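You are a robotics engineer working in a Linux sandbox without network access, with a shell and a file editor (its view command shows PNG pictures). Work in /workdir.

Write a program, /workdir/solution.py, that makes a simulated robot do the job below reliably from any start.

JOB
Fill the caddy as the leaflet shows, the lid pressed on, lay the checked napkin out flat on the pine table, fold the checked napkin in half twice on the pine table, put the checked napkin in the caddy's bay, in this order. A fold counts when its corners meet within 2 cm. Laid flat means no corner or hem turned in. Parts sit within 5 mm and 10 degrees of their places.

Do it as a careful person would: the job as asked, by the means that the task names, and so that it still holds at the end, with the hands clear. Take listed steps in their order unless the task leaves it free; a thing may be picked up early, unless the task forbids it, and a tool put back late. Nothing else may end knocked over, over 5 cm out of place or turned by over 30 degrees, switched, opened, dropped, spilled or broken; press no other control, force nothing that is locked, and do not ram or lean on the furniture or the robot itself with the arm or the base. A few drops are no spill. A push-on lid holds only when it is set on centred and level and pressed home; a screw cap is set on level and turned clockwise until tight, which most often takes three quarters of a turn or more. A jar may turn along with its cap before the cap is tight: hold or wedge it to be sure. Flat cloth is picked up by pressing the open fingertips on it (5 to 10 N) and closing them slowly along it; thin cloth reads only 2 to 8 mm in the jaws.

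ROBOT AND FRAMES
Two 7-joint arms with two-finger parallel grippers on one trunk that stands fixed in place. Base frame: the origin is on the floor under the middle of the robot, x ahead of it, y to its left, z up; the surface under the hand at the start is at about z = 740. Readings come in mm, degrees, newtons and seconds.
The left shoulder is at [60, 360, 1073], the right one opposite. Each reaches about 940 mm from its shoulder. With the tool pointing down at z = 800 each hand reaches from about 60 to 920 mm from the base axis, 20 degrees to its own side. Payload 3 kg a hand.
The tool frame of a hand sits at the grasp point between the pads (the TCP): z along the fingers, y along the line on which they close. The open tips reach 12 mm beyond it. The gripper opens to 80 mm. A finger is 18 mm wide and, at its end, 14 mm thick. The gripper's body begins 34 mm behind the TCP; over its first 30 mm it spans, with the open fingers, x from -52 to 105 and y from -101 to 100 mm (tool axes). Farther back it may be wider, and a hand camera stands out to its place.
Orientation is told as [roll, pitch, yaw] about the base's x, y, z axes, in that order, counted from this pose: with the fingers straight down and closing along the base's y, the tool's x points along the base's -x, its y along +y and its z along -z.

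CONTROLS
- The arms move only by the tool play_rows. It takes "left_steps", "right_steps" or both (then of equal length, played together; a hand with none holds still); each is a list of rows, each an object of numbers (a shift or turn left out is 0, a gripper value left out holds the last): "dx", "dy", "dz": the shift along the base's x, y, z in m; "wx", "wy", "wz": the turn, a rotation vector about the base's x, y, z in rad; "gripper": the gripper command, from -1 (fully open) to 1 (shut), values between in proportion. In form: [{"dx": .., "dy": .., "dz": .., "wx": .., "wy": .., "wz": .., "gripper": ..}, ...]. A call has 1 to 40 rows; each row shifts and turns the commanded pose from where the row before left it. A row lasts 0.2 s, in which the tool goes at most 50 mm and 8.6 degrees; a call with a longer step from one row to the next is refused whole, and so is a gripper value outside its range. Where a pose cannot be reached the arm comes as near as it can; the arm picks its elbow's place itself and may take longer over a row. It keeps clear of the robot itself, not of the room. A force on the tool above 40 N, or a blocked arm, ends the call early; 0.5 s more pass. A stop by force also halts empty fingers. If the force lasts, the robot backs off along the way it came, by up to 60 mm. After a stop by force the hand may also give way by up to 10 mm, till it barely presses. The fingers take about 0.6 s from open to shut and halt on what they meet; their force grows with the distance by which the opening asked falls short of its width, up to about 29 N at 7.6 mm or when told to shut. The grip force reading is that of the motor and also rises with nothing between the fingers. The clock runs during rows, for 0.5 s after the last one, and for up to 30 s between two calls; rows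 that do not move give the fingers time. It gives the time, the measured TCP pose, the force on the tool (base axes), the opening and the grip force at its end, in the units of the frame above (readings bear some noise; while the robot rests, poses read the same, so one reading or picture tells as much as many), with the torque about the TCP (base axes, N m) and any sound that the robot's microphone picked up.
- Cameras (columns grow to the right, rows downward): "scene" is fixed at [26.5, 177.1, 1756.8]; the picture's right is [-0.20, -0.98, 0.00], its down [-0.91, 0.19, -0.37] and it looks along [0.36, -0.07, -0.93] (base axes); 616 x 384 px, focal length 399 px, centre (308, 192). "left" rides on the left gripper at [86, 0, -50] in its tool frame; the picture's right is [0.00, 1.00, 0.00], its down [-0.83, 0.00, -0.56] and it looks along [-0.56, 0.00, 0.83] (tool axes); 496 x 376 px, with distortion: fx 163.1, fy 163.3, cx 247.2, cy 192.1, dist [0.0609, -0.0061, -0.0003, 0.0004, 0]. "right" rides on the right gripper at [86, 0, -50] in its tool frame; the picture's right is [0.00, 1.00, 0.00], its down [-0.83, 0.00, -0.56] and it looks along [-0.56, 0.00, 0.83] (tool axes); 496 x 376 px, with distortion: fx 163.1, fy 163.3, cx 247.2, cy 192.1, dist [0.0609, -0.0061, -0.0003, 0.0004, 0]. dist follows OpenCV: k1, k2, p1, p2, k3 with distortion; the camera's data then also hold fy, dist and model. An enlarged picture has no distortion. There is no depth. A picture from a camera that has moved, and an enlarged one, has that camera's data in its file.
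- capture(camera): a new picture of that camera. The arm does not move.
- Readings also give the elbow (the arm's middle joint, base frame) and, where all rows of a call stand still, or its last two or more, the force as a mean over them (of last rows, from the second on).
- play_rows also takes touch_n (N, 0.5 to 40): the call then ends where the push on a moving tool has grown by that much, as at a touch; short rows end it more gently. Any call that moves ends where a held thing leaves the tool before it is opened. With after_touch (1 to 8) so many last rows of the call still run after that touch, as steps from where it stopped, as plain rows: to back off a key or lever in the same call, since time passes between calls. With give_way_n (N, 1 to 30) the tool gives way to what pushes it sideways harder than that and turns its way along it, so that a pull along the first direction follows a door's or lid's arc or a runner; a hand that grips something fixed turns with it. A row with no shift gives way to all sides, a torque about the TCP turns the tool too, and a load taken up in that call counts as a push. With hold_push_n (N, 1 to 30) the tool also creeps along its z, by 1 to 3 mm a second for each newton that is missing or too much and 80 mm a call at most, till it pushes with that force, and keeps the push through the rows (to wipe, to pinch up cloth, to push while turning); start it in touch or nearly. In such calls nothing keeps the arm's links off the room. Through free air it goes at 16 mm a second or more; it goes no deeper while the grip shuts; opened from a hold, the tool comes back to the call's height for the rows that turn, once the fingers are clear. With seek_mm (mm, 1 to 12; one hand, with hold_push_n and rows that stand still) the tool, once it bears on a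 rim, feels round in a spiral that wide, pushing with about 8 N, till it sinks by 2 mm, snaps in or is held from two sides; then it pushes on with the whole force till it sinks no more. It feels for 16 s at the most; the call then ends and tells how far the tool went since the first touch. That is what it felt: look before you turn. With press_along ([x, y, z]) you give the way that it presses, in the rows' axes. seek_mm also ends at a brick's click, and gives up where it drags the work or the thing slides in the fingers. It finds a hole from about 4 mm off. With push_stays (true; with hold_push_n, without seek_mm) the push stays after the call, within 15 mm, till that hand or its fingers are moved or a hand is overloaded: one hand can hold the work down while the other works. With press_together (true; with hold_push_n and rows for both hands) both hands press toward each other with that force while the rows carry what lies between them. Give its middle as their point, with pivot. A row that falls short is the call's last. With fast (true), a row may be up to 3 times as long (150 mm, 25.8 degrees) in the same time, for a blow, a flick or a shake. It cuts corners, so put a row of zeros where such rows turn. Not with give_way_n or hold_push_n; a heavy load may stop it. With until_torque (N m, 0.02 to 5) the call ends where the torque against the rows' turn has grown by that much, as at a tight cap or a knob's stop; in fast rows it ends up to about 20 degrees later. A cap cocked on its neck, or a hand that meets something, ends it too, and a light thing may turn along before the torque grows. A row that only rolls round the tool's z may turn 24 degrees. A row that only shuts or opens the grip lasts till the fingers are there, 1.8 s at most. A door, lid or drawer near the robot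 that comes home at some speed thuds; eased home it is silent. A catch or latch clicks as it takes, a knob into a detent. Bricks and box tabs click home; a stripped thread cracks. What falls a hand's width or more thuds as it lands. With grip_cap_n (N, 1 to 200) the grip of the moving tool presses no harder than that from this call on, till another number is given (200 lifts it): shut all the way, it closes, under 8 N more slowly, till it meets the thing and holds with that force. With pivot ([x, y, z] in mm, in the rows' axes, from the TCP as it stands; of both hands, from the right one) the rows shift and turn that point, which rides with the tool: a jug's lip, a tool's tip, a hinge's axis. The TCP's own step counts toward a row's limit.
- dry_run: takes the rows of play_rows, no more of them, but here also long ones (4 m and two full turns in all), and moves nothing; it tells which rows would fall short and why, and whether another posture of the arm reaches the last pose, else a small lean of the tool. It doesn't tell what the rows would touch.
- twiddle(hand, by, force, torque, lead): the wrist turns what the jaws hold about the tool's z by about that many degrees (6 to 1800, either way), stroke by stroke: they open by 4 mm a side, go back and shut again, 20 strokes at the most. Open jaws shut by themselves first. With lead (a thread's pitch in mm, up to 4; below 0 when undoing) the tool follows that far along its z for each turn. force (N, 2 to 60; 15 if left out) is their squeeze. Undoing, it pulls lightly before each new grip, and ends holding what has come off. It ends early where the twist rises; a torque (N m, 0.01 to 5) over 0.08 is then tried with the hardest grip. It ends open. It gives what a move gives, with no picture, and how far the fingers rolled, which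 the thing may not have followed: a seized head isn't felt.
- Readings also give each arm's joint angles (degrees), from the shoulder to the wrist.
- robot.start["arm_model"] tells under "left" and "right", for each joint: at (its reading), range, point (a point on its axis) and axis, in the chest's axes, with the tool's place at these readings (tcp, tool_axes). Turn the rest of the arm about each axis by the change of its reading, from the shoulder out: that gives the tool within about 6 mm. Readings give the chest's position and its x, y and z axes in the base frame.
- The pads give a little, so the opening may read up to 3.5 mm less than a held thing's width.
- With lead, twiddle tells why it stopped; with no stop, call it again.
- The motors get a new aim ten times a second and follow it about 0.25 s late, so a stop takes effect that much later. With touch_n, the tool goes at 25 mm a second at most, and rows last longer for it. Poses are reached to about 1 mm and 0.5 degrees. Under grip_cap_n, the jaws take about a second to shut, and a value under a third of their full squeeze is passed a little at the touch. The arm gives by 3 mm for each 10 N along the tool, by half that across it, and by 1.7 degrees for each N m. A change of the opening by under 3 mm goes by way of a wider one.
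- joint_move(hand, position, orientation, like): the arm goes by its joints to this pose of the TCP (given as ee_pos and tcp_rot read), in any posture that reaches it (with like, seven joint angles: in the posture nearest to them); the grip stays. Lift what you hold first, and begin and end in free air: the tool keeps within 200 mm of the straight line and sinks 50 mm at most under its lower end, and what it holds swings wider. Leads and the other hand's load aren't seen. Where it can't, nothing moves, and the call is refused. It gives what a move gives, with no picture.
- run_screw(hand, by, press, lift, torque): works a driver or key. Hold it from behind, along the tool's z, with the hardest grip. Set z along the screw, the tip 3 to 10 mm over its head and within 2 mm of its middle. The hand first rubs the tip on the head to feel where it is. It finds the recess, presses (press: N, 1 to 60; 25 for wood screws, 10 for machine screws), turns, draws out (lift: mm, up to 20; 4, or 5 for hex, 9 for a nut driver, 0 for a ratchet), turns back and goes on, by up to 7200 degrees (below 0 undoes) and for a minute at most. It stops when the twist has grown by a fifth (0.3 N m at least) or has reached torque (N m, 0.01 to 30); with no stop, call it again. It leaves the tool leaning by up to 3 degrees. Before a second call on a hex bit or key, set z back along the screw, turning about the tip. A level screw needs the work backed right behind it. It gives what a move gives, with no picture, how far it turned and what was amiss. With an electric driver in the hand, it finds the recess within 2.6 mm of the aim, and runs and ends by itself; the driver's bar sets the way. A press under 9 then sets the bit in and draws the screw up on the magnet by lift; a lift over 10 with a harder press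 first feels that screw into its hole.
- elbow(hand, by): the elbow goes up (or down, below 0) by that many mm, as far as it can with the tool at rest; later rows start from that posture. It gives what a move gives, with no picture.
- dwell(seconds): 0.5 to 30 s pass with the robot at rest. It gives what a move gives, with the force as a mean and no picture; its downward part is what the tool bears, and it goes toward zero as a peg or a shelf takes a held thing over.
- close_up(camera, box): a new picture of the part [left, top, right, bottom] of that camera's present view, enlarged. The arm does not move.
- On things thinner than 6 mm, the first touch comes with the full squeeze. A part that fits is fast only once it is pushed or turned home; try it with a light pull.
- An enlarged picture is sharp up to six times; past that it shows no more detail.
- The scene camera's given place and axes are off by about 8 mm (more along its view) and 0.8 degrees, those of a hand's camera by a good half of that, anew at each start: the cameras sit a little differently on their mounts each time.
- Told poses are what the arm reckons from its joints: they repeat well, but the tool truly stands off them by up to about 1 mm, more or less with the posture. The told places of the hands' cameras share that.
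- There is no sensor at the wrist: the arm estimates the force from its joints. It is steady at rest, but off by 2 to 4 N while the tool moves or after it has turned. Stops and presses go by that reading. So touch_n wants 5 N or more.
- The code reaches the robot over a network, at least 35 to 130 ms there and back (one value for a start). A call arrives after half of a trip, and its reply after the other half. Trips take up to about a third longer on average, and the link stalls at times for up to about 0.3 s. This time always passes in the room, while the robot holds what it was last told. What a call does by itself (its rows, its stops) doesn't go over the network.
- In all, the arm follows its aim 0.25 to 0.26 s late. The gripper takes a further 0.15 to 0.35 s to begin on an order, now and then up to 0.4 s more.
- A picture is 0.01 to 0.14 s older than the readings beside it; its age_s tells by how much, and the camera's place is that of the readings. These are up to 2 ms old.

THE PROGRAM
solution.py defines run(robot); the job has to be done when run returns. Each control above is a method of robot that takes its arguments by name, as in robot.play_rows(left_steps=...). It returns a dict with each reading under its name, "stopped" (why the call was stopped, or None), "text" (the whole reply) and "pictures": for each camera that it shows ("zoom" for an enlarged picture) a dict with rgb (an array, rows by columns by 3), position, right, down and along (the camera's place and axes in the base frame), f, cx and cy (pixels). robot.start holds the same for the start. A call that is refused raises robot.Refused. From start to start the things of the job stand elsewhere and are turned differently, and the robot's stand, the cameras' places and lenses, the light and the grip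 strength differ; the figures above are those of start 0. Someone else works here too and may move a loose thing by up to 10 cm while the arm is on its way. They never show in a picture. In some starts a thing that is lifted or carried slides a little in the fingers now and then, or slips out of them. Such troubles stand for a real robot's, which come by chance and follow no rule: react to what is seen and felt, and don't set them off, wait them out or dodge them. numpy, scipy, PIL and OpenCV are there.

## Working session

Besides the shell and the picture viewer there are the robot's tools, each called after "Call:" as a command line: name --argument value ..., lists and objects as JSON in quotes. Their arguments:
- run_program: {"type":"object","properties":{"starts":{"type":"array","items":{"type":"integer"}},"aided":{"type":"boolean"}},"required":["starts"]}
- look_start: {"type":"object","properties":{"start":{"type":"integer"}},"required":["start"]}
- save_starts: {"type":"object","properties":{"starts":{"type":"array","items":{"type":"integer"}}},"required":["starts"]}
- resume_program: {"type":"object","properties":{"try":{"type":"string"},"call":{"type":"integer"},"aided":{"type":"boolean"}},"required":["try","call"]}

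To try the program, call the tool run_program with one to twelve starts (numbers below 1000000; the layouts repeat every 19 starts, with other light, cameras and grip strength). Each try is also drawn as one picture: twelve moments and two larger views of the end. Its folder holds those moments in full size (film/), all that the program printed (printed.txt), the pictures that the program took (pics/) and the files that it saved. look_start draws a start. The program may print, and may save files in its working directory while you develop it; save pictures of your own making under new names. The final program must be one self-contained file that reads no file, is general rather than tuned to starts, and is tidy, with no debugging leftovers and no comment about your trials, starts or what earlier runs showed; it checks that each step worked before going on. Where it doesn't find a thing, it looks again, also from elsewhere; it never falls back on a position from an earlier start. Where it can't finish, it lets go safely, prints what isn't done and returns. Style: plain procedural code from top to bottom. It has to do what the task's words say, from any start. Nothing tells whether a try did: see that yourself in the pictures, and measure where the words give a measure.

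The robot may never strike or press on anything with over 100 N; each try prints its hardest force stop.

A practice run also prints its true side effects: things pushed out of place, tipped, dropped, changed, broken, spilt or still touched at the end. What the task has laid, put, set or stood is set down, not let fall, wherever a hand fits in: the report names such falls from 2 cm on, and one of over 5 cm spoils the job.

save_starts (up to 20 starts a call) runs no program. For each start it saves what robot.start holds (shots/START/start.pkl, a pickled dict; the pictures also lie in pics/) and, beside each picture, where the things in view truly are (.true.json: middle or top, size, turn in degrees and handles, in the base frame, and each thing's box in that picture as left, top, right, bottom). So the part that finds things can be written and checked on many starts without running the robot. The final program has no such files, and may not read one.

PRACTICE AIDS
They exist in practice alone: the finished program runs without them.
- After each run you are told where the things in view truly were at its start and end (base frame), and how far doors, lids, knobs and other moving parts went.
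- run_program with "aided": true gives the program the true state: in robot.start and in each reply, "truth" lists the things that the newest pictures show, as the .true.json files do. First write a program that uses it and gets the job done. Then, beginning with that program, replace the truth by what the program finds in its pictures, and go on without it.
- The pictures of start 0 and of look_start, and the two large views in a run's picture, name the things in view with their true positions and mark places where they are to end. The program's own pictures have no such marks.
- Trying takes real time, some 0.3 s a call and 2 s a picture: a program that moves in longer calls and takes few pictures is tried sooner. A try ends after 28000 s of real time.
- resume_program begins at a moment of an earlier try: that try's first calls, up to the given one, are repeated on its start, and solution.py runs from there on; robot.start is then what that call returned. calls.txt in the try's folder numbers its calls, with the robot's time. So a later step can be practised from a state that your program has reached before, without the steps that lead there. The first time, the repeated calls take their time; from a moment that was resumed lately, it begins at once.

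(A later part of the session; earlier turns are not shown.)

```bash
cd /workdir && cat f/80_napkin.py | head -400
```

```text
# ---------------------------------------------------------------- handling cloth

PRESS_HEIGHT = TABLE + 10
PUSH = 6.0
LAYER = 3.0
SWING = 20.0
SHEET, STRIP, PACKET = (NAPKIN, NAPKIN), (NAPKIN, NAPKIN / 2), (NAPKIN / 2, NAPKIN / 2)


def look_at_napkin(layers=1):
    """The map of the whole napkin, from above the place where it should be or else from places round it."""
    if state['reading']['t'] > state.get('limit', 760) and layers == 1: raise GiveUp('dev limit')  #D
    make_room_for('left')
    middle, partial = state['napkin'], None
    searches = [middle + way for way in ((0, 250), (150, 0), (0, -250))]
    for _ in range(5):
        travel('left', *viewpoint('left', at_height(middle + [30, 0], TABLE), 0, 375, 10), 80)
        cloth = napkin_map(wide_view('left'), middle, 300)
        if cloth and cloth['free'].all():
            radius = np.linalg.norm(cloth['outline'] - cloth['middle'], axis=1).max()
            view = close_view('left', at_height(cloth['middle'], TABLE), 0.9 * radius + 20)
            closer = napkin_map(view, cloth['middle'], int(radius) + 60, LAYER * (layers - 1))
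            keep('look', views=[view], middle=cloth['middle']); cloth_log('look')  #D
            state['napkin'] = cloth['middle']
            return closer if closer and closer['free'].all() else cloth
        log('not whole', cloth and cloth['middle'])  #D
        partial = cloth or partial
        if cloth is None and not searches:
            break
        middle = cloth['middle'] if cloth else searches.pop(0)
    if partial is None:
        raise GiveUp('the napkin was not found')
    state['napkin'] = partial['middle']
    return partial


def corner_closely(hand, corner):
    """The corner as the hand's camera sees it now in an enlarged picture; as before if it sees no cloth."""
    view = close_view(hand, at_height(corner['tip'] + 15 * toward(corner['inward']), TABLE), 55)
    cloth = napkin_map(view, corner['tip'], 90)
    if cloth is None:
        return corner
    fits = [fit_corner(cloth, corner['tip'], corner['inward'])]
    fits += [fit for fit in outline_corners(cloth) if np.linalg.norm(fit['tip'] - corner['tip']) < 20]
    return max(fits, key=lambda fit: fit['score'])


def lies_still(hand, cloth, point, radius, slack):
    """Whether the hand's camera sees the napkin's outline round this point where it was."""
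    view = wide_view(hand) if radius > 100 else close_view(hand, at_height(point, TABLE), radius + 25)
    now = napkin_map(view, point, radius + 40)
    edge = [] if now is None else now['outline'][now['free'] & (np.linalg.norm(now['outline'] - point, axis=1) < radius)]
    log('   still', hand, len(edge), len(edge) and np.percentile(off_outline(cloth, edge), [50, 70, 88]))  #D
    return len(edge) > 30 and np.percentile(off_outline(cloth, edge), 70 if radius < 100 else 88) < slack


def hover(grips, gap=80):
    """Bring the hands over their points; grips maps hands to (point, orientation).

    A point close to the shoulder is neared low and from farther out, so that the upper arm keeps leaning forward."""
    for hand, (point, turned) in grips.items():
        close = max(0, 420 - np.linalg.norm(point - SHOULDER[hand]))
        if not travel(hand, at_height(point + close * toward(bearing(hand, point)), TABLE + 80), turned, gap, clear=TABLE + 120):
            return False
        if close and not persist([{hand: (at_height(point, TABLE + 80 - min(close / 6, 15)),)}]):
            return False
    return True


def press_depth(hand):
    """How far below the touch the hand aims so as to press on cloth; less near the shoulder, where the arm is stiff."""
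    return np.interp(np.linalg.norm(position(hand)[:2] - SHOULDER[hand]), (300, 480), (1.3, 2.4))


def settle(aims):
    """Shift the heights at which the hands aim till each presses lightly on the cloth; gives the new heights."""
    for _ in range(4):
        if state['reading']['stopped']:
            aims = {hand: position(hand)[2] for hand in aims}
        changes = {hand: position(hand)[2] - press_depth(hand) - aims[hand] for hand in aims}
        log('   press', *changes.values())  #D
        if all(-0.4 < change < 0.8 for change in changes.values()):
            break
        call('play_rows', **{hand + '_steps': [row(changes[hand] * UP)] + [row()] * 3 for hand in aims})
        aims = {hand: aims[hand] + changes[hand] for hand in aims}
    return aims


def lower_to_cloth(grips, gap):
    return persist([{hand: (at_height(point, TABLE + height), turned, gap) for hand, (point, turned) in grips.items()}
                    for height in (45, 24, 24, 24, 24)], step=20)


def press_on(grips, gap):
    """Set the fingertips down on the cloth; gives the heights at which the hands then aim, or None."""
    if not lower_to_cloth(grips, gap):
        return None
    aims = {hand: PRESS_HEIGHT + 3 - press_depth(hand) for hand in grips}
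    go([{hand: (at_height(point, aims[hand]),) for hand, (point, _) in grips.items()}] + [dict.fromkeys(grips, ())] * 3, step=3)
    aims = settle(aims)
    return aims if max(aims.values()) < PRESS_HEIGHT + 20 else None


def bear_down(hands):
    """Let the hands sink along their fingers till each presses lightly."""
    call('play_rows', **{hand + '_steps': [row()] * 8 for hand in hands}, hold_push_n=PUSH)


def shutting(hand, creep):
    """Rows that shut the fingers slowly while the hand shifts by so much for every 4 mm."""
    gap = opening(hand)
    return [row(at_height(creep, 0), gap=width) for width in [*np.linspace(gap, 0, int(gap / 4 + 0.5) + 1)[1:], 0]]


def pinch_flat(grips, gap, creep):
    """Pinch with the fingertips flat on the cloth, all hands together."""
    aims = press_on(grips, gap)
    for _ in range(8) if aims else ():
        widest = max(grips, key=opening)
        if not call('play_rows', **{hand + '_steps': shutting(widest, creep[hand]) for hand in grips})['stopped']:
            break
        aims = settle(aims)


def pinch_in_turn(grips, gap, creep):
    """Pinch with the fingertips flat on the cloth, in short steps and one hand after the other, so that nothing skews."""
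    aims = press_on(grips, gap)
    for hand in grips if aims else ():
        aim = at_height(position(hand), aims[hand])
        for width in np.linspace(gap, 0, int(gap // 7) + 1)[1:]:
            for _ in range(3):
                target = at_height(grips[hand][0] + creep[hand] * (gap - width) / 4, aim[2])
                if not call('play_rows', **{hand + '_steps': [row(target - aim), row(gap=width)]})['stopped']:
                    aim = target
                    break
                call('play_rows', **{hand + '_steps': [row(-0.6 * press_depth(hand) * UP)]})
                aim = position(hand)
        if not holds_cloth([hand]):
            break


def pinch_edgewise(hand, point, turned, gap, creep):
    """Pinch with the edges of the fingertips, while the arm keeps up the push by itself."""
    if lower_to_cloth({hand: (point, turned)}, gap):
        go([{hand: (at_height(point, PRESS_HEIGHT + 7),)}, {hand: ()}, {hand: ()}], step=3)
        bear_down([hand])
        for _ in range(3):
            if not call('play_rows', **{hand + '_steps': shutting(hand, creep)}, hold_push_n=PUSH)['stopped']:
                break


def eased(grips):
    """The same grips, but with the left hand leaning if it has room and is close to its shoulder.

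    There the arm is so stiff that flat fingertips chatter on the table and lose the cloth."""
    point, turned = grips['left']
    if np.linalg.norm(point - SHOULDER['left']) > 385 or 'right' in grips and np.linalg.norm(point - grips['right'][0]) < 220:
        return grips
    leaning = turn(turned[:, 1], 20) @ turned
    return dict(grips, left=(point - 12 * leaning[:2, 2], leaning))


def pinch(grips, gap, creep=None, method=pinch_flat):
    """Press the open fingertips on the cloth, shut them slowly and lift a little; tells whether all hold cloth.

    With creep, each hand shifts as it shuts, so that its leading finger draws nothing back."""
    creep = creep or dict.fromkeys(grips, (0, 0))
    flat = {hand: (point, turned) for hand, (point, turned) in grips.items() if turned[2, 0] < 0.2}
    if flat:
        method(flat, gap, creep)
    for hand in grips.keys() - flat.keys():
        pinch_edgewise(hand, *grips[hand], gap, creep[hand])
    set_gap([hand for hand in grips if opening(hand) < 16] or grips, 0)
    go([{hand: (at_height(position(hand), max(PRESS_HEIGHT + 20, position(hand)[2] + 13)),) for hand in grips}], step=10)
    log('pinch', *[opening(hand) for hand in grips], 'flat' if 'left' in flat else 'edge', int(np.linalg.norm(grips['left'][0] - SHOULDER['left'])))  #D
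    return holds_cloth(grips)


def holds_cloth(hands):
    return all(0.9 < opening(hand) < 16 for hand in hands)


def withdraw(hands):
    for _ in range(3):
        if go([{hand: (position(hand) + 20 * UP,) for hand in hands},
               {hand: (at_height(position(hand), max(position(hand)[2] + 20, TABLE + 110)),) for hand in hands}], step=20):
            break


def release(hands, gap=24):
    set_gap(hands, gap)
    withdraw(hands)


def drag(start, end):
    """Press the shut fingertips of the left hand on the cloth and draw it along."""
    nearest = min(np.linalg.norm(point - SHOULDER['left']) for point in np.linspace(start, end, 5))
    turned = tool(bearing('left', start), np.clip((320 - nearest) / 4, 0, 20))
    tips = 12 * turned[:2, 2]
    if hover({'left': (start - tips, turned)}, 0) and lower_to_cloth({'left': (start - tips, turned)}, 0):
        move('left', at_height(start - tips, PRESS_HEIGHT + 7), step=3)
        bear_down(['left'])
        for _ in range(3):
            move('left', at_height(end - tips, position('left')[2]), step=12, hold_push_n=PUSH)
            if not state['reading']['stopped']:
                break
    withdraw(['left'])


def smooth(tip, inward, start, layers=1):
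    """Stroke the shut fingertips of the left hand outward over a corner, just above the cloth, and press its tip down."""
    height, way = PRESS_HEIGHT + 3 + LAYER * layers, toward(inward)
    if hover({'left': (tip + start * way, tool(wrap(inward + 60, 180) - 60))}, 0):
        go([{'left': (at_height(tip + start * way, height + 1),)}, {'left': (at_height(tip + 8 * way, height),)}], step=12)
        move('left', at_height(position('left'), PRESS_HEIGHT + 1), step=3)
    withdraw(['left'])


def corner_grips(pair):
    return eased({hand: (corner['tip'] + 14 * toward(corner['inward']), tool(corner['inward'])) for hand, corner in pair.items()})


def take_corners(cloth, pair):
    """Pinch a corner across its tip with each hand, each after a last look; tells whether both are held."""
    seen = {}
    for hand, corner in pair.items():
        if not lies_still(hand, cloth, corner['tip'], 55, 24):
            return False
        closer = corner_closely(hand, corner) if corner['score'] > 0.6 else corner
        seen[hand] = closer if closer['score'] > 0.6 else corner
    return pinch(corner_grips(seen), 42)


def corner_by_hems(hand, tip, ways):
    """Where the hand's camera sees the two edges meet that leave a corner near this point in these directions."""
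    view = close_view(hand, at_height(tip + 15 * ways.sum(0), TABLE), 75)
    cloth = napkin_map(view, tip, 110)
    keep('hems', views=[view], middle=tip, tip=tip, ways=ways); was = tip  #D
    for (way, other), reach in zip([ways, ways[::-1]] * 3, (45, 45, 25, 25, 12, 12)) if cloth else ():
        across, along = np.array([way, other]) @ (cloth['outline'][cloth['free']] - tip).T
        edge = across[(np.abs(across) < reach) & (np.abs(along - 32) < 20)]
        if len(edge) > 20:
            tip = tip + np.median(edge) * way
    log('hems', hand, tip, ways @ (tip - was))  #D
    return tip


def edge_grips(edges, bite, ease=True):
    """Grips with the outer finger on the table; edges maps hands to (point, inward direction, yaw).

    A hand at the end of its reach leans outward, about the line on which its fingers close."""
    grips = {}
    for hand, (point, inward, yaw) in edges.items():
        lean = np.clip((np.linalg.norm(point - SHOULDER[hand]) - 775) / 2.5, 0, 15)
        turned = turn(at_height(toward(heading(inward) + 90), 0), -2) @ tool(yaw, -lean)
        grips[hand] = (point + (bite / 2 - 6) * inward - 12 * turned[:2, 2], turned)
    return eased(grips) if ease else grips


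def edges_lie_still(cloth, edges, radius):
    return all(lies_still(hand, cloth, edges[hand][0], radius, 14) for hand in edges)


def pinch_edges(edges, bite, pace=1.9, ease=True, method=pinch_flat):
    return pinch(edge_grips(edges, bite, ease), bite + 12, {hand: pace * edges[hand][1] for hand in edges}, method)


# ---------------------------------------------------------------- laying the napkin out

def work_corner():
    """Where the napkin's near right corner is to lie: on the table, in reach and clear of the caddy."""
    y = max(state['caddy'][1] + 215, state['first caddy'][1] + 215, *(seat(name)[1] + 140 for name in PARTS))
    inner_reach = np.sqrt(max(0, 335 ** 2 - (y + NAPKIN - 10 - SHOULDER['left'][1]) ** 2))
    return np.array([max(state['near'] + 10, SHOULDER['left'][0] + inner_reach), y])


def near_left_end(cloth):
    return cloth['outline'][np.argmax(cloth['outline'] @ toward(135))]


def stand_in(cloth, tip, inward):
    """A point of the outline that is to be taken like a corner."""
    close = cloth['outline'][np.linalg.norm(cloth['outline'] - tip, axis=1) < 45]
    inside = unit(close.mean(0) - tip + 0.05 * (cloth['middle'] - tip))
    return {'tip': tip + 18 * inside - 14 * toward(inward), 'edge': tip, 'inward': inward, 'score': 0.0, 'dyed': (2, 2)}


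def hem_end(cloth, corner, sense, corners):
    """The other end of the hem that leaves this corner, counterclockwise if sense is 1.

    Also gives how sure that end is, and how straight the hem."""
    points = np.roll(cloth['outline'], -np.argmin(off_points(cloth['outline'], corner['tip'])), 0)
    points = np.concatenate([points[:1], points[1:][::sense][7::8]])
    walked = np.cumsum(np.linalg.norm(np.diff(points, axis=0, prepend=points[:1]), axis=1))
    chords, ends = off_points(points, corner['tip']), []
    for other in corners:
        at, way = np.argmin(off_points(points, other['tip'])), heading(other['tip'] - corner['tip'])
        first, second = (corner, other)[::sense]
        slants = wrap(corner['inward'] - way - 25 * sense), wrap(other['inward'] - way - 155 * sense)
        if abs(walked[at] - NAPKIN) < 45 and tuple(second['dyed']) == (first['dyed'][1], 1 - first['dyed'][0]) and np.abs(slants).max() < 60:
            ends.append((other, other['score'] - abs(walked[at] - NAPKIN) / 200, chords[at] / walked[at]))
    at = np.argmax((chords - 0.7 * np.maximum(0, walked - NAPKIN + 20)) * (np.abs(walked - NAPKIN + 40) < 55))
    straight = chords[at] / max(walked[at], 1)
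    passed = any(off_points(points[4:max(4, at - 4)], other['tip']).min(initial=99) < 12 for other in corners if other['score'] > 0.7)
    ends.append((stand_in(cloth, points[at], heading(corner['tip'] - points[at]) - 30 * sense),
                 0.3 * straight * (1 + straight ** 8) * (1 - 0.8 * passed), straight))
    return max(ends, key=lambda end: end[1])


def hem_pairs(cloth, corners):
    """Hems that could be taken by their ends, the best first: (merit, where the hem lies, its ends by hand).

    A near hem can be taken as it is, a far one if it is straight; for any other the napkin has to be turned."""
    pairs = []
    for corner in corners + [stand_in(cloth, near_left_end(cloth), -50)]:
        for sense in (1, -1):
            other, sure, straight = hem_end(cloth, corner, sense, corners)
            first, second = (corner, other)[::sense]
            way = heading(second['tip'] - first['tip'])
            side = 'near' if -150 < way < -30 else 'far' if -15 < way < 135 and straight > 0.9 else 'other'
            if side != 'other' or min(corner['score'], other['score']) > 0.7:
                pair = dict(zip(HANDS, (second, first) if side == 'far' else (first, second)))
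                beyond = sum(max(0, np.linalg.norm(pair[hand]['tip'] - SHOULDER[hand]) - 820) for hand in HANDS) * (side != 'other')
                merit = max(corner['score'], 0.45) ** 2 * sure * {'near': 1, 'far': 1.5, 'other': 0.6}[side] / (1 + beyond / 60)
                pairs.append((merit, side, pair))
    return sorted(pairs, key=lambda pair: -pair[0])


def hem_edges(pair, far):
    """The edges at which the hands scoop up the ends of a hem."""
    ends, edges = {hand: pair[hand].get('edge', pair[hand]['tip']) for hand in HANDS}, {}
    for hand in HANDS:
        along = heading(ends['left'] - ends['right']) if far or 'edge' in pair[hand] else pair[hand]['inward'] + 90 + 45 * SIDE[hand]
        edges[hand] = (ends[hand] - 14 * SIDE[hand] * toward(along), toward(along + (90 if far else -90)), along - 90 - 90 * SIDE[hand])
    return edges


def hand_bodies(grips):
    return {hand: at_height(point, PRESS_HEIGHT + 4) + np.concatenate(hand_points(42)) @ turned.T for hand, (point, turned) in grips.items()}


def crowded(grips):
    """Whether the hands would be in each other's way."""
    bodies = hand_bodies(grips)
    return np.linalg.norm(bodies['left'][:, None] - bodies['right'], axis=-1).min() < 40 or (grips['left'][0] - grips['right'][0])[1] < 110


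def bring_in_reach(pair, grips, far, cramped=False):
    """Drag one of the corners to where both hands can take them side by side; tells whether that was needed."""
    work, tips, bodies = work_corner(), {hand: grips[hand][0] for hand in HANDS}, hand_bodies(grips)
    for hand, other in (('right', 'left'), ('left', 'right')):
        blocked = clearance(bodies[hand][bodies[hand][:, 2] > TABLE + 10]) < 2
        if (blocked or hand == 'left' and (cramped or not far and crowded(grips)) or tips[hand][0] < state['near'] - 30
                or np.linalg.norm(tips[hand] - SHOULDER[other]) < 280 or not 297 < np.linalg.norm(tips[hand] - SHOULDER[hand]) < (815 if far else 788)):
            spots = floor_grid((state['near'] + 45, work[1] - 20), work + (340, 480), 10.0).reshape(-1, 2)
            costs = off_points(spots, tips[hand]) + 9 * np.maximum(0, np.abs(off_points(spots, SHOULDER[hand]) - 545) - 220)
            costs += 9 * np.maximum(0, 330 - off_points(spots, SHOULDER[other])) + 5 * blocked * np.maximum(0, 60 - (spots - tips[hand])[:, 1])
            if hand == 'left':
                costs += 5 * np.maximum(0, 280 - off_points(spots, tips[other])) + 5 * np.maximum(0, 220 - (spots - tips[other])[:, 1])
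            start = pair[hand]['tip'] + 24 * toward(pair[hand]['inward'])
            make_room_for('left')
            log('drag', hand, tips[hand], spots[np.argmin(costs)], blocked)  #D
            drag(start, start + spots[np.argmin(costs)] - tips[hand])
            return True
    return False


def turn_hem_near(cloth, pair):
    """Turn the napkin under the left hand's open fingertips, so that this hem comes to lie toward the robot."""
    angle = np.clip(wrap(90 - heading(pair['left']['tip'] - pair['right']['tip'])), -120, 120)
    grips, place = {'left': (cloth['middle'], tool(-30 - angle / 2))}, work_corner() + NAPKIN / 2 + 20
    if hover(grips) and press_on(grips, 80):
        move('left', at_height(place, position('left')[2]), tool(-30 + angle / 2), step=8, spin=4)
        state['napkin'] = place
    withdraw(grips)


def lift_and_spread(cloth, pair, far):
    """Take a hem by its ends, across their tips or else by scooping, and spread the napkin; tells whether that was done."""
    scoop, edges = far or crowded(corner_grips(pair)), hem_edges(pair, far)
    grips = edge_grips(edges, 22) if scoop else corner_grips(pair)
    if bring_in_reach(pair, grips, far) or not hover(grips) and bring_in_reach(pair, grips, far, cramped=True):
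        return False
    if edges_lie_still(cloth, edges, 50) and pinch_edges(edges, 22) if scoop else take_corners(cloth, pair):
        spread(scoop)
        return True
    release(HANDS)
    return False


def spread(scooped):
    """Lift the napkin by the held ends of a hem, draw that straight, and lay the napkin down from far to near."""
    work = work_corner()

    def both(x, z, half, tilt=0):
        return {hand: (np.array([work[0] + x, work[1] + NAPKIN / 2 + SIDE[hand] * half, z]),
                       turn((0, 1, 0), -tilt) @ tool(-SIDE[hand] * (90 if scooped else 45))) for hand in HANDS}

    half = min(135, np.linalg.norm(position('left') - position('right')) / 2)
    go([{hand: (position(hand) + 60 * UP,) for hand in HANDS}, both(230, 1095, half, 25)], step=30)
```

```bash
cd /workdir && cat f/80_napkin.py | tail -n +401; cat f/85_begin.py f/90_main.py
```

```text
    if holds_cloth(HANDS):
        call('play_rows', **{hand + '_steps': [row([0, 3 * SIDE[hand], 0])] * int((160 - half) / 3) for hand in HANDS}, touch_n=6)
        half = (position('left')[1] - position('right')[1]) / 2 - 1.5
    log('half', half, holds_cloth(HANDS))  #D
    landing = [both(335, 1075, half, 30), both(200, 905, half, 25), both(80, 790, half),
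               both(26, TABLE + 24, half, -15) if scooped else both(10, TABLE + 16, half)]
    if not go(landing, step=25):
        go(landing[-1:], step=25)
    set_gap(HANDS, 20 if scooped else 24)
    if scooped:
        go([both(-15, TABLE + 23, half, -15)], step=12)
    withdraw(HANDS)
    state['napkin'] = work + NAPKIN / 2


def hang_out(point):
    """Pinch the top layer here, lift it till the napkin hangs free, and trail it out over the table."""
    work, grips = work_corner(), eased({'left': (point, tool(bearing('left', point)))})
    if hover(grips) and pinch(grips, 42):
        go([{'left': (at_height(point, TABLE + 200),)}, {'left': (at_height(work + (230, 110), TABLE + 440), tool(-40))},
            {'left': (at_height(work + (260, 50), TABLE + 400),)}, {'left': (at_height(work + (130, 260), TABLE + 110),)},
            {'left': (at_height(work + (40, 390), TABLE + 18),)}], step=30)
        state['napkin'] = work + (150, 220)
    release(grips)


def has_shape(cloth, sides, slack, evenness=0.4):
    """Whether the napkin is a rectangle with these sides, the near one and the left one, and has a smooth top layer."""
    square = four_sides(cloth)
    log('QUAD', square.round(), side_lengths(square).round(), off_outline(cloth, square).round(), unevenness(cloth, square), cloth['share'], 'weave', weave_evenness(cloth, square) if side_lengths(square).max() < 500 else 0)  #D
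    return (np.abs(side_lengths(square) - np.tile(sides, 2)).max() < slack and unevenness(cloth, square) < 0.7 * slack
            and abs(np.linalg.norm(square[0] - square[2]) - np.linalg.norm(square[1] - square[3])) < 2 * slack
            and weave_evenness(cloth, square) > evenness)


def true_corners(cloth):
    corners = [corner_closely('left', corner) for corner in outline_corners(cloth)[:5] if corner['score'] > 0.3]
    log('corners', *['%d,%d>%d:%d/%d%d' % (*c['tip'], c['inward'], 100 * c['score'], *c['dyed']) for c in corners])  #D
    return [corner for corner in corners if corner['score'] > 0.55]


def lay_flat():
    """Spread the napkin and smooth its corners until it is seen to lie flat at the work place; gives its map."""
    spreads, idle, smoothed, chance = 0, 0, False, np.random.default_rng(1)
    for _ in range(36):
        cloth = look_at_napkin()
        square, corners = four_sides(cloth), true_corners(cloth)
        if cloth['share'] > 0.9 and (off_points(square[:2], work_corner() + [[0, 0], [0, NAPKIN]]) < (70, 45)).all():
            scores = [max((corner['score'] for corner in corners if np.linalg.norm(corner['tip'] - tip) < 12), default=0) for tip in square]
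            log('scores', np.array(scores))  #D
            if has_shape(cloth, SHEET, 14, 0.15) and min(scores) > (0.55 if smoothed else 0.84):
                return cloth
            if not smoothed and np.abs(side_lengths(square) - NAPKIN).max() < 16:
                for tip, score, missing in zip(square, scores, off_outline(cloth, square)):
                    if score <= 0.84:
                        smooth(tip, heading(cloth['middle'] - tip), 40 + 2 * missing)
                smoothed = True
                continue
        pairs = hem_pairs(cloth, corners)
        log('pairs', *['%d%s:%d,%d-%d,%d' % (100 * m, f[0], *p['left']['tip'], *p['right']['tip']) for m, f, p in pairs[:4]])  #D
        if spreads > 1:
            refind_caddy('left')
        if not pairs or idle > 4 or spreads > (2 if cloth['share'] < 0.8 else 5):
            spots = 0.8 * cloth['outline'] + 0.2 * cloth['middle']
            hang_out(spots[np.argmax(spots @ toward(135) - 5 * np.maximum(0, 330 - off_points(spots, SHOULDER['left'])))])
            spreads, idle = 0, 0
            continue
        _, side, pair = max(pairs, key=lambda pair: pair[0] * chance.uniform(1, max(1, spreads, idle - 1)))
        idle += 1
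        if side == 'other':
            turn_hem_near(cloth, pair)
        elif lift_and_spread(cloth, pair, side == 'far'):
            spreads, idle, smoothed = spreads + 1, 0, False
    raise GiveUp('the napkin does not lie flat')


# ---------------------------------------------------------------- folding and stowing

def lean_in_reach(hand, point, along, most):
    """How far the wrist can lean over this point in this direction; below 0 where it has to stay behind."""
    return next((lean for lean in range(most, -22, -1)
                 if np.linalg.norm(point + 210 * np.sin(np.radians(lean)) * along - SHOULDER[hand]) < 788), -22)


def trailing(hand, tips, along, height, most_lean):
    """The pose with the fingertips at this point, closing in this direction, and the wrist ahead of them if it can be."""
    turned = turn(at_height(toward(heading(along) + 90), 0), lean_in_reach(hand, tips, along, most_lean)) @ tool(heading(along) - 90 * SIDE[hand])
    return at_height(tips - 12 * turned[:2, 2], TABLE + height), turned


def corners_by_hand(cloth):
    """The near and the far corner on each hand's side, and the direction from near to far."""
    square = four_sides(cloth)
    return {'left': square[1], 'right': square[0]}, {'left': square[2], 'right': square[3]}, unit(square[2:].sum(0) - square[:2].sum(0))


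def fold(cloth, layers, ease):
    """Carry the near corners, so many layers thick, over onto the far ones; tells whether they were taken.

    The napkin is first drawn nearer, for reach. The fingers trail as they land, let go early and stroke the hem flat.
    The first fold is aimed a little to the left, which leaves the lower hem free for the fingers in the second."""
    near, far, along = corners_by_hand(cloth)
    leftward, drawn = toward(heading(along) + 90), 70 * along
    bite, insets, bias = (22, {'left': -11, 'right': 11}, 3 * along + 3 * leftward) if layers == 1 else (34, {'left': -18, 'right': 14}, 0)

    def edges():
        return {hand: (near[hand] + insets[hand] * leftward, along, heading(along) - 90 * SIDE[hand]) for hand in HANDS}

    def leg(share, height, most_lean=20, beyond=0):
        return {hand: trailing(hand, starts[hand] + share * (ends[hand] - starts[hand]) + beyond * along, along, height, most_lean) for hand in HANDS}

    taken = hover(edge_grips(edges(), bite, ease)) and edges_lie_still(cloth, edges(), 50)
    if taken:
        near = {hand: corner_by_hems(hand, near[hand], np.array([along, -SIDE[hand] * leftward])) for hand in HANDS}
    if not taken or not pinch_edges(edges(), bite, 2.0, ease, pinch_in_turn):
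        release(HANDS, 30)
        return False
    starts = {hand: near[hand] + insets[hand] * leftward + bite * along - drawn for hand in HANDS}
    starts['left'] += 22 * orientation('left')[2, 0] * leftward
    ends = {hand: starts[hand] + (NAPKIN - 2 * bite) * along for hand in HANDS}
    persist([leg(0, 28)], step=12)
    peek('drawn')  #D
    persist([leg(0.1, 64), leg(0.4, 122), leg(0.65, 115), leg(0.87, 78)], step=20)
    far = {hand: corner_by_hems(hand, far[hand] - 0.9 * drawn, np.array([-along, -SIDE[hand] * leftward])) for hand in HANDS}
    cloth_log('aimed')  #D
    aside = np.mean([(far[hand] - near[hand]) @ leftward for hand in HANDS[layers - 1:]])
    ends = {hand: starts[hand] + ((far[hand] - starts[hand]) @ along - bite) * along + aside * leftward + bias for hand in HANDS}
    persist([leg(1, 38)], step=15)
    peek('landed')  #D
    set_gap(HANDS, 24)
    go([leg(1, 28, 8, 25), leg(1, 22 + layers, -8, bite + 30)], step=12)
    withdraw(HANDS)
    state['napkin'] = sum(far.values()) / 2 - NAPKIN / 4 * along
    return True


def stroke_hem(cloth, layers):
    """Stroke the shut fingertips of both hands out over the far hem, just above the cloth, to turn it down."""
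    _, far, along = corners_by_hand(cloth)
    leftward = toward(heading(along) + 90)

    def leg(beyond, height):
        poses = {hand: trailing(hand, far[hand] - 14 * SIDE[hand] * leftward + beyond * along, along, height, 0) for hand in HANDS}
        return {hand: (place + 12 * abs(turned[2, 1]) * UP, turned) for hand, (place, turned) in poses.items()}

    if hover({hand: (place[:2], turned) for hand, (place, turned) in leg(-70, 0).items()}, 0):
        go([leg(-70, 30), leg(-65, 13 + 2 * layers), leg(30, 13 + 2 * layers)], step=10)
    withdraw(HANDS)


def slide_to(cloth, layers, facing, place, goal):
    """Slide the folded napkin under the left hand's open fingertips till its middle is at the place, and the side
    that faces about this way now faces the goal. It is turned first, well clear of the caddy. Gives its map."""
    for _ in range(4):
        square = four_sides(cloth)
        middle = square.mean(0)
        facing += wrap(heading(square[1] + square[2] - square[0] - square[3]) - facing, 90)
        if abs(goal - facing) < 7 and np.linalg.norm(middle - place) < 14:
            break
        grips = {'left': (middle, tool(facing - 90))}
        if hover(grips) and lies_still('left', cloth, middle, 200, 14) and press_on(grips, 80):
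            turning = (max(state['near'] + 180, place[0] - 35), max(middle[1], place[1]))
            legs = [{'left': (at_height(point, position('left')[2]), tool(goal - 90))} for point in (turning, place)]
            go(legs if abs(goal - facing) > 20 else legs[1:], step=8, spin=3)
            facing, state['napkin'] = heading(orientation('left')[:, 1]), position('left')[:2]
        withdraw(grips)
        cloth = look_at_napkin(layers)
    return cloth


def strip_place():
    """Where the middle of the once folded napkin is to lie, with its ends as the near and the far one."""
    y = work_corner()[1]
    inner_reach = np.sqrt(max(0, 303 ** 2 - (y + NAPKIN / 2 - 15 - SHOULDER['left'][1]) ** 2))
    return np.array([max(state['near'] + 10, SHOULDER['left'][0] + inner_reach - 10), y]) + (NAPKIN / 2, NAPKIN / 4)


def fold_twice(cloth):
    """Fold the flat napkin twice, looking at it after each step; gives its map, or None if a fold is not true."""
    for layers, before, after in ((1, SHEET, STRIP), (2, STRIP[::-1], PACKET)):
        for attempt in range(3):
            if layers == 2:
                cloth = slide_to(cloth, layers, 0 if attempt else 90, strip_place(), 0)
            if not has_shape(cloth, before, 17):
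                return None
            if fold(cloth, layers, attempt > 0):
                break
            cloth = look_at_napkin(layers)
        else:
            return None
        cloth = look_at_napkin(2 * layers)
        log('FOLDED', layers)  #D
        if not has_shape(cloth, after, 11, 0.6):
            stroke_hem(cloth, 2 * layers)
            cloth = look_at_napkin(2 * layers)
            log('STROKED')  #D
        if not has_shape(cloth, after, 17):
            return None
    return cloth


def stow(cloth):
    """Take the folded napkin by its back and draw it over the wall into the bay; tells whether it was taken.

    It is held close to the corner where both folds meet, for there its layers cannot shift. The hand turns against
    the swing that this one-sided pull gives it."""
    square = four_sides(cloth)
    start = square[0] + 22 * unit(square[3] - square[0])
    along, facing = unit(square[1] + square[2] - square[0] - square[3]), 90 + wrap(state['caddy'][2], 90)
    way = toward(facing)
    aim = from_frame(BAY, state['caddy']) + (NAPKIN / 4 - 28) * toward(facing + 90) - 4 * way
    level = tool(facing - 90 - SWING)
    leaning = turn(level[:, 0], 12) @ level
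    edges = {'left': (start, along, heading(along) - 90)}
    taken = hover(edge_grips(edges, 26)) and edges_lie_still(cloth, edges, 120) and pinch_edges(edges, 26, 2.7)
    if taken:
        peek('taken')  #D
        go([{'left': (at_height(start - 10 * along, TABLE + 50),)}, {'left': (at_height(aim + 150 * way, TABLE + 62), level)},
            {'left': (at_height(aim + 60 * way, TABLE + 62), leaning)}, {'left': (at_height(aim - 25 * way, TABLE + 45),)},
            {'left': (at_height(aim - 58 * way, TABLE + 29),)}], step=15)
    release(['left'])
    return taken


def look_in_bay():
    """The map of the cloth that lies in the bay and just round it, or None."""
    bay = at_height(from_frame(BAY, state['caddy']), WELL_FLOOR)
    travel('left', *viewpoint('left', bay, 0, 300, 5), 80)
    view = close_view('left', bay, 140)
    keep('bay', views=[view], middle=bay); cloth_log('bay')  #D
    return napkin_map(view, bay, 170, 6 + 3 * LAYER, in_bay=True)


def lies_in_bay():
    """Whether the napkin is seen folded and within the bay's walls."""
    cloth = look_in_bay()
    if cloth: log('in bay', np.abs(to_frame(cloth['outline'], state['caddy']) - BAY).max(), to_frame(cloth['middle'], state['caddy']) - BAY)  #D
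    return cloth is not None and np.abs(to_frame(cloth['outline'], state['caddy']) - BAY).max() < 111 and has_shape(cloth, PACKET, 22, 0.1)


def unfold():
    """Lift the badly folded napkin by a far corner of its top layer, from the bay or the table, so that it falls open."""
    refind_caddy('left')
    cloth = look_in_bay()
    if cloth is None or cloth['share'] < 0.1:
        cloth = look_at_napkin()
    far = [corner for corner in outline_corners(cloth) if corner['tip'][0] > cloth['middle'][0]]
    hang_out(cloth['middle'] + (0.6 * (far[0]['tip'] - cloth['middle']) if far else 0))


def put_in_bay(cloth):
    """Lay the folded napkin in the bay; tells whether it is seen to lie there."""
    for attempt in range(4):
        refind_caddy('left')
        place = np.array([from_frame(BAY, state['caddy'])[0], work_corner()[1] + 95])
        cloth = slide_to(cloth, 4, 90 if attempt else 0, place, 90)
        if not has_shape(cloth, PACKET, 17):
            break
        if stow(cloth):
            return lies_in_bay()
        cloth = look_at_napkin(4)
    return False
def begin(robot):
    lenses = {hand: robot.start['pictures'][hand] for hand in HANDS}
    state.update(robot=robot, reading=robot.start, placed=[], loose={}, wood={}, mount={hand: np.zeros(6) for hand in HANDS},
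                 lens={hand: (lens['f'], np.array([lens['cx'], lens['cy']])) for hand, lens in lenses.items()})


def let_go_safely(hand):
    """Lower whatever the hand still holds until it touches, and open the hand."""
    if opening(hand) > 0.9 and state['reading'][hand + '_finger_force'] > 10:
        move(hand, at_height(position(hand), PRESS_HEIGHT + 8), touch_n=7)
        release([hand], min(80, opening(hand) + 20))


def run(robot):
    begin(robot)
    try:
        calibrate('right')
        calibrate('left')
        state['first caddy'] = state['caddy']
        fill_caddy()
        log('FILLED', state['near'], work_corner())  #D
        state['napkin'] = work_corner() + 150
        state['near'] = min(state['near'], look_at_napkin()['outline'][:, 0].min())
        for attempt in range(4):
            if attempt:
                unfold()
            cloth = lay_flat()
            log('FLAT')  #D
            cloth = fold_twice(cloth)
            if cloth and put_in_bay(cloth):
                break
        else:
            raise GiveUp('the napkin is not folded and in the bay')
        log('DONE')  #D
    except (GiveUp, robot.Refused) as reason:
        print('Not done:', reason)
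        log('GIVEUP', reason)  #D
        for hand in HANDS:
            let_go_safely(hand)
    for hand in HANDS:
        park(hand)
```

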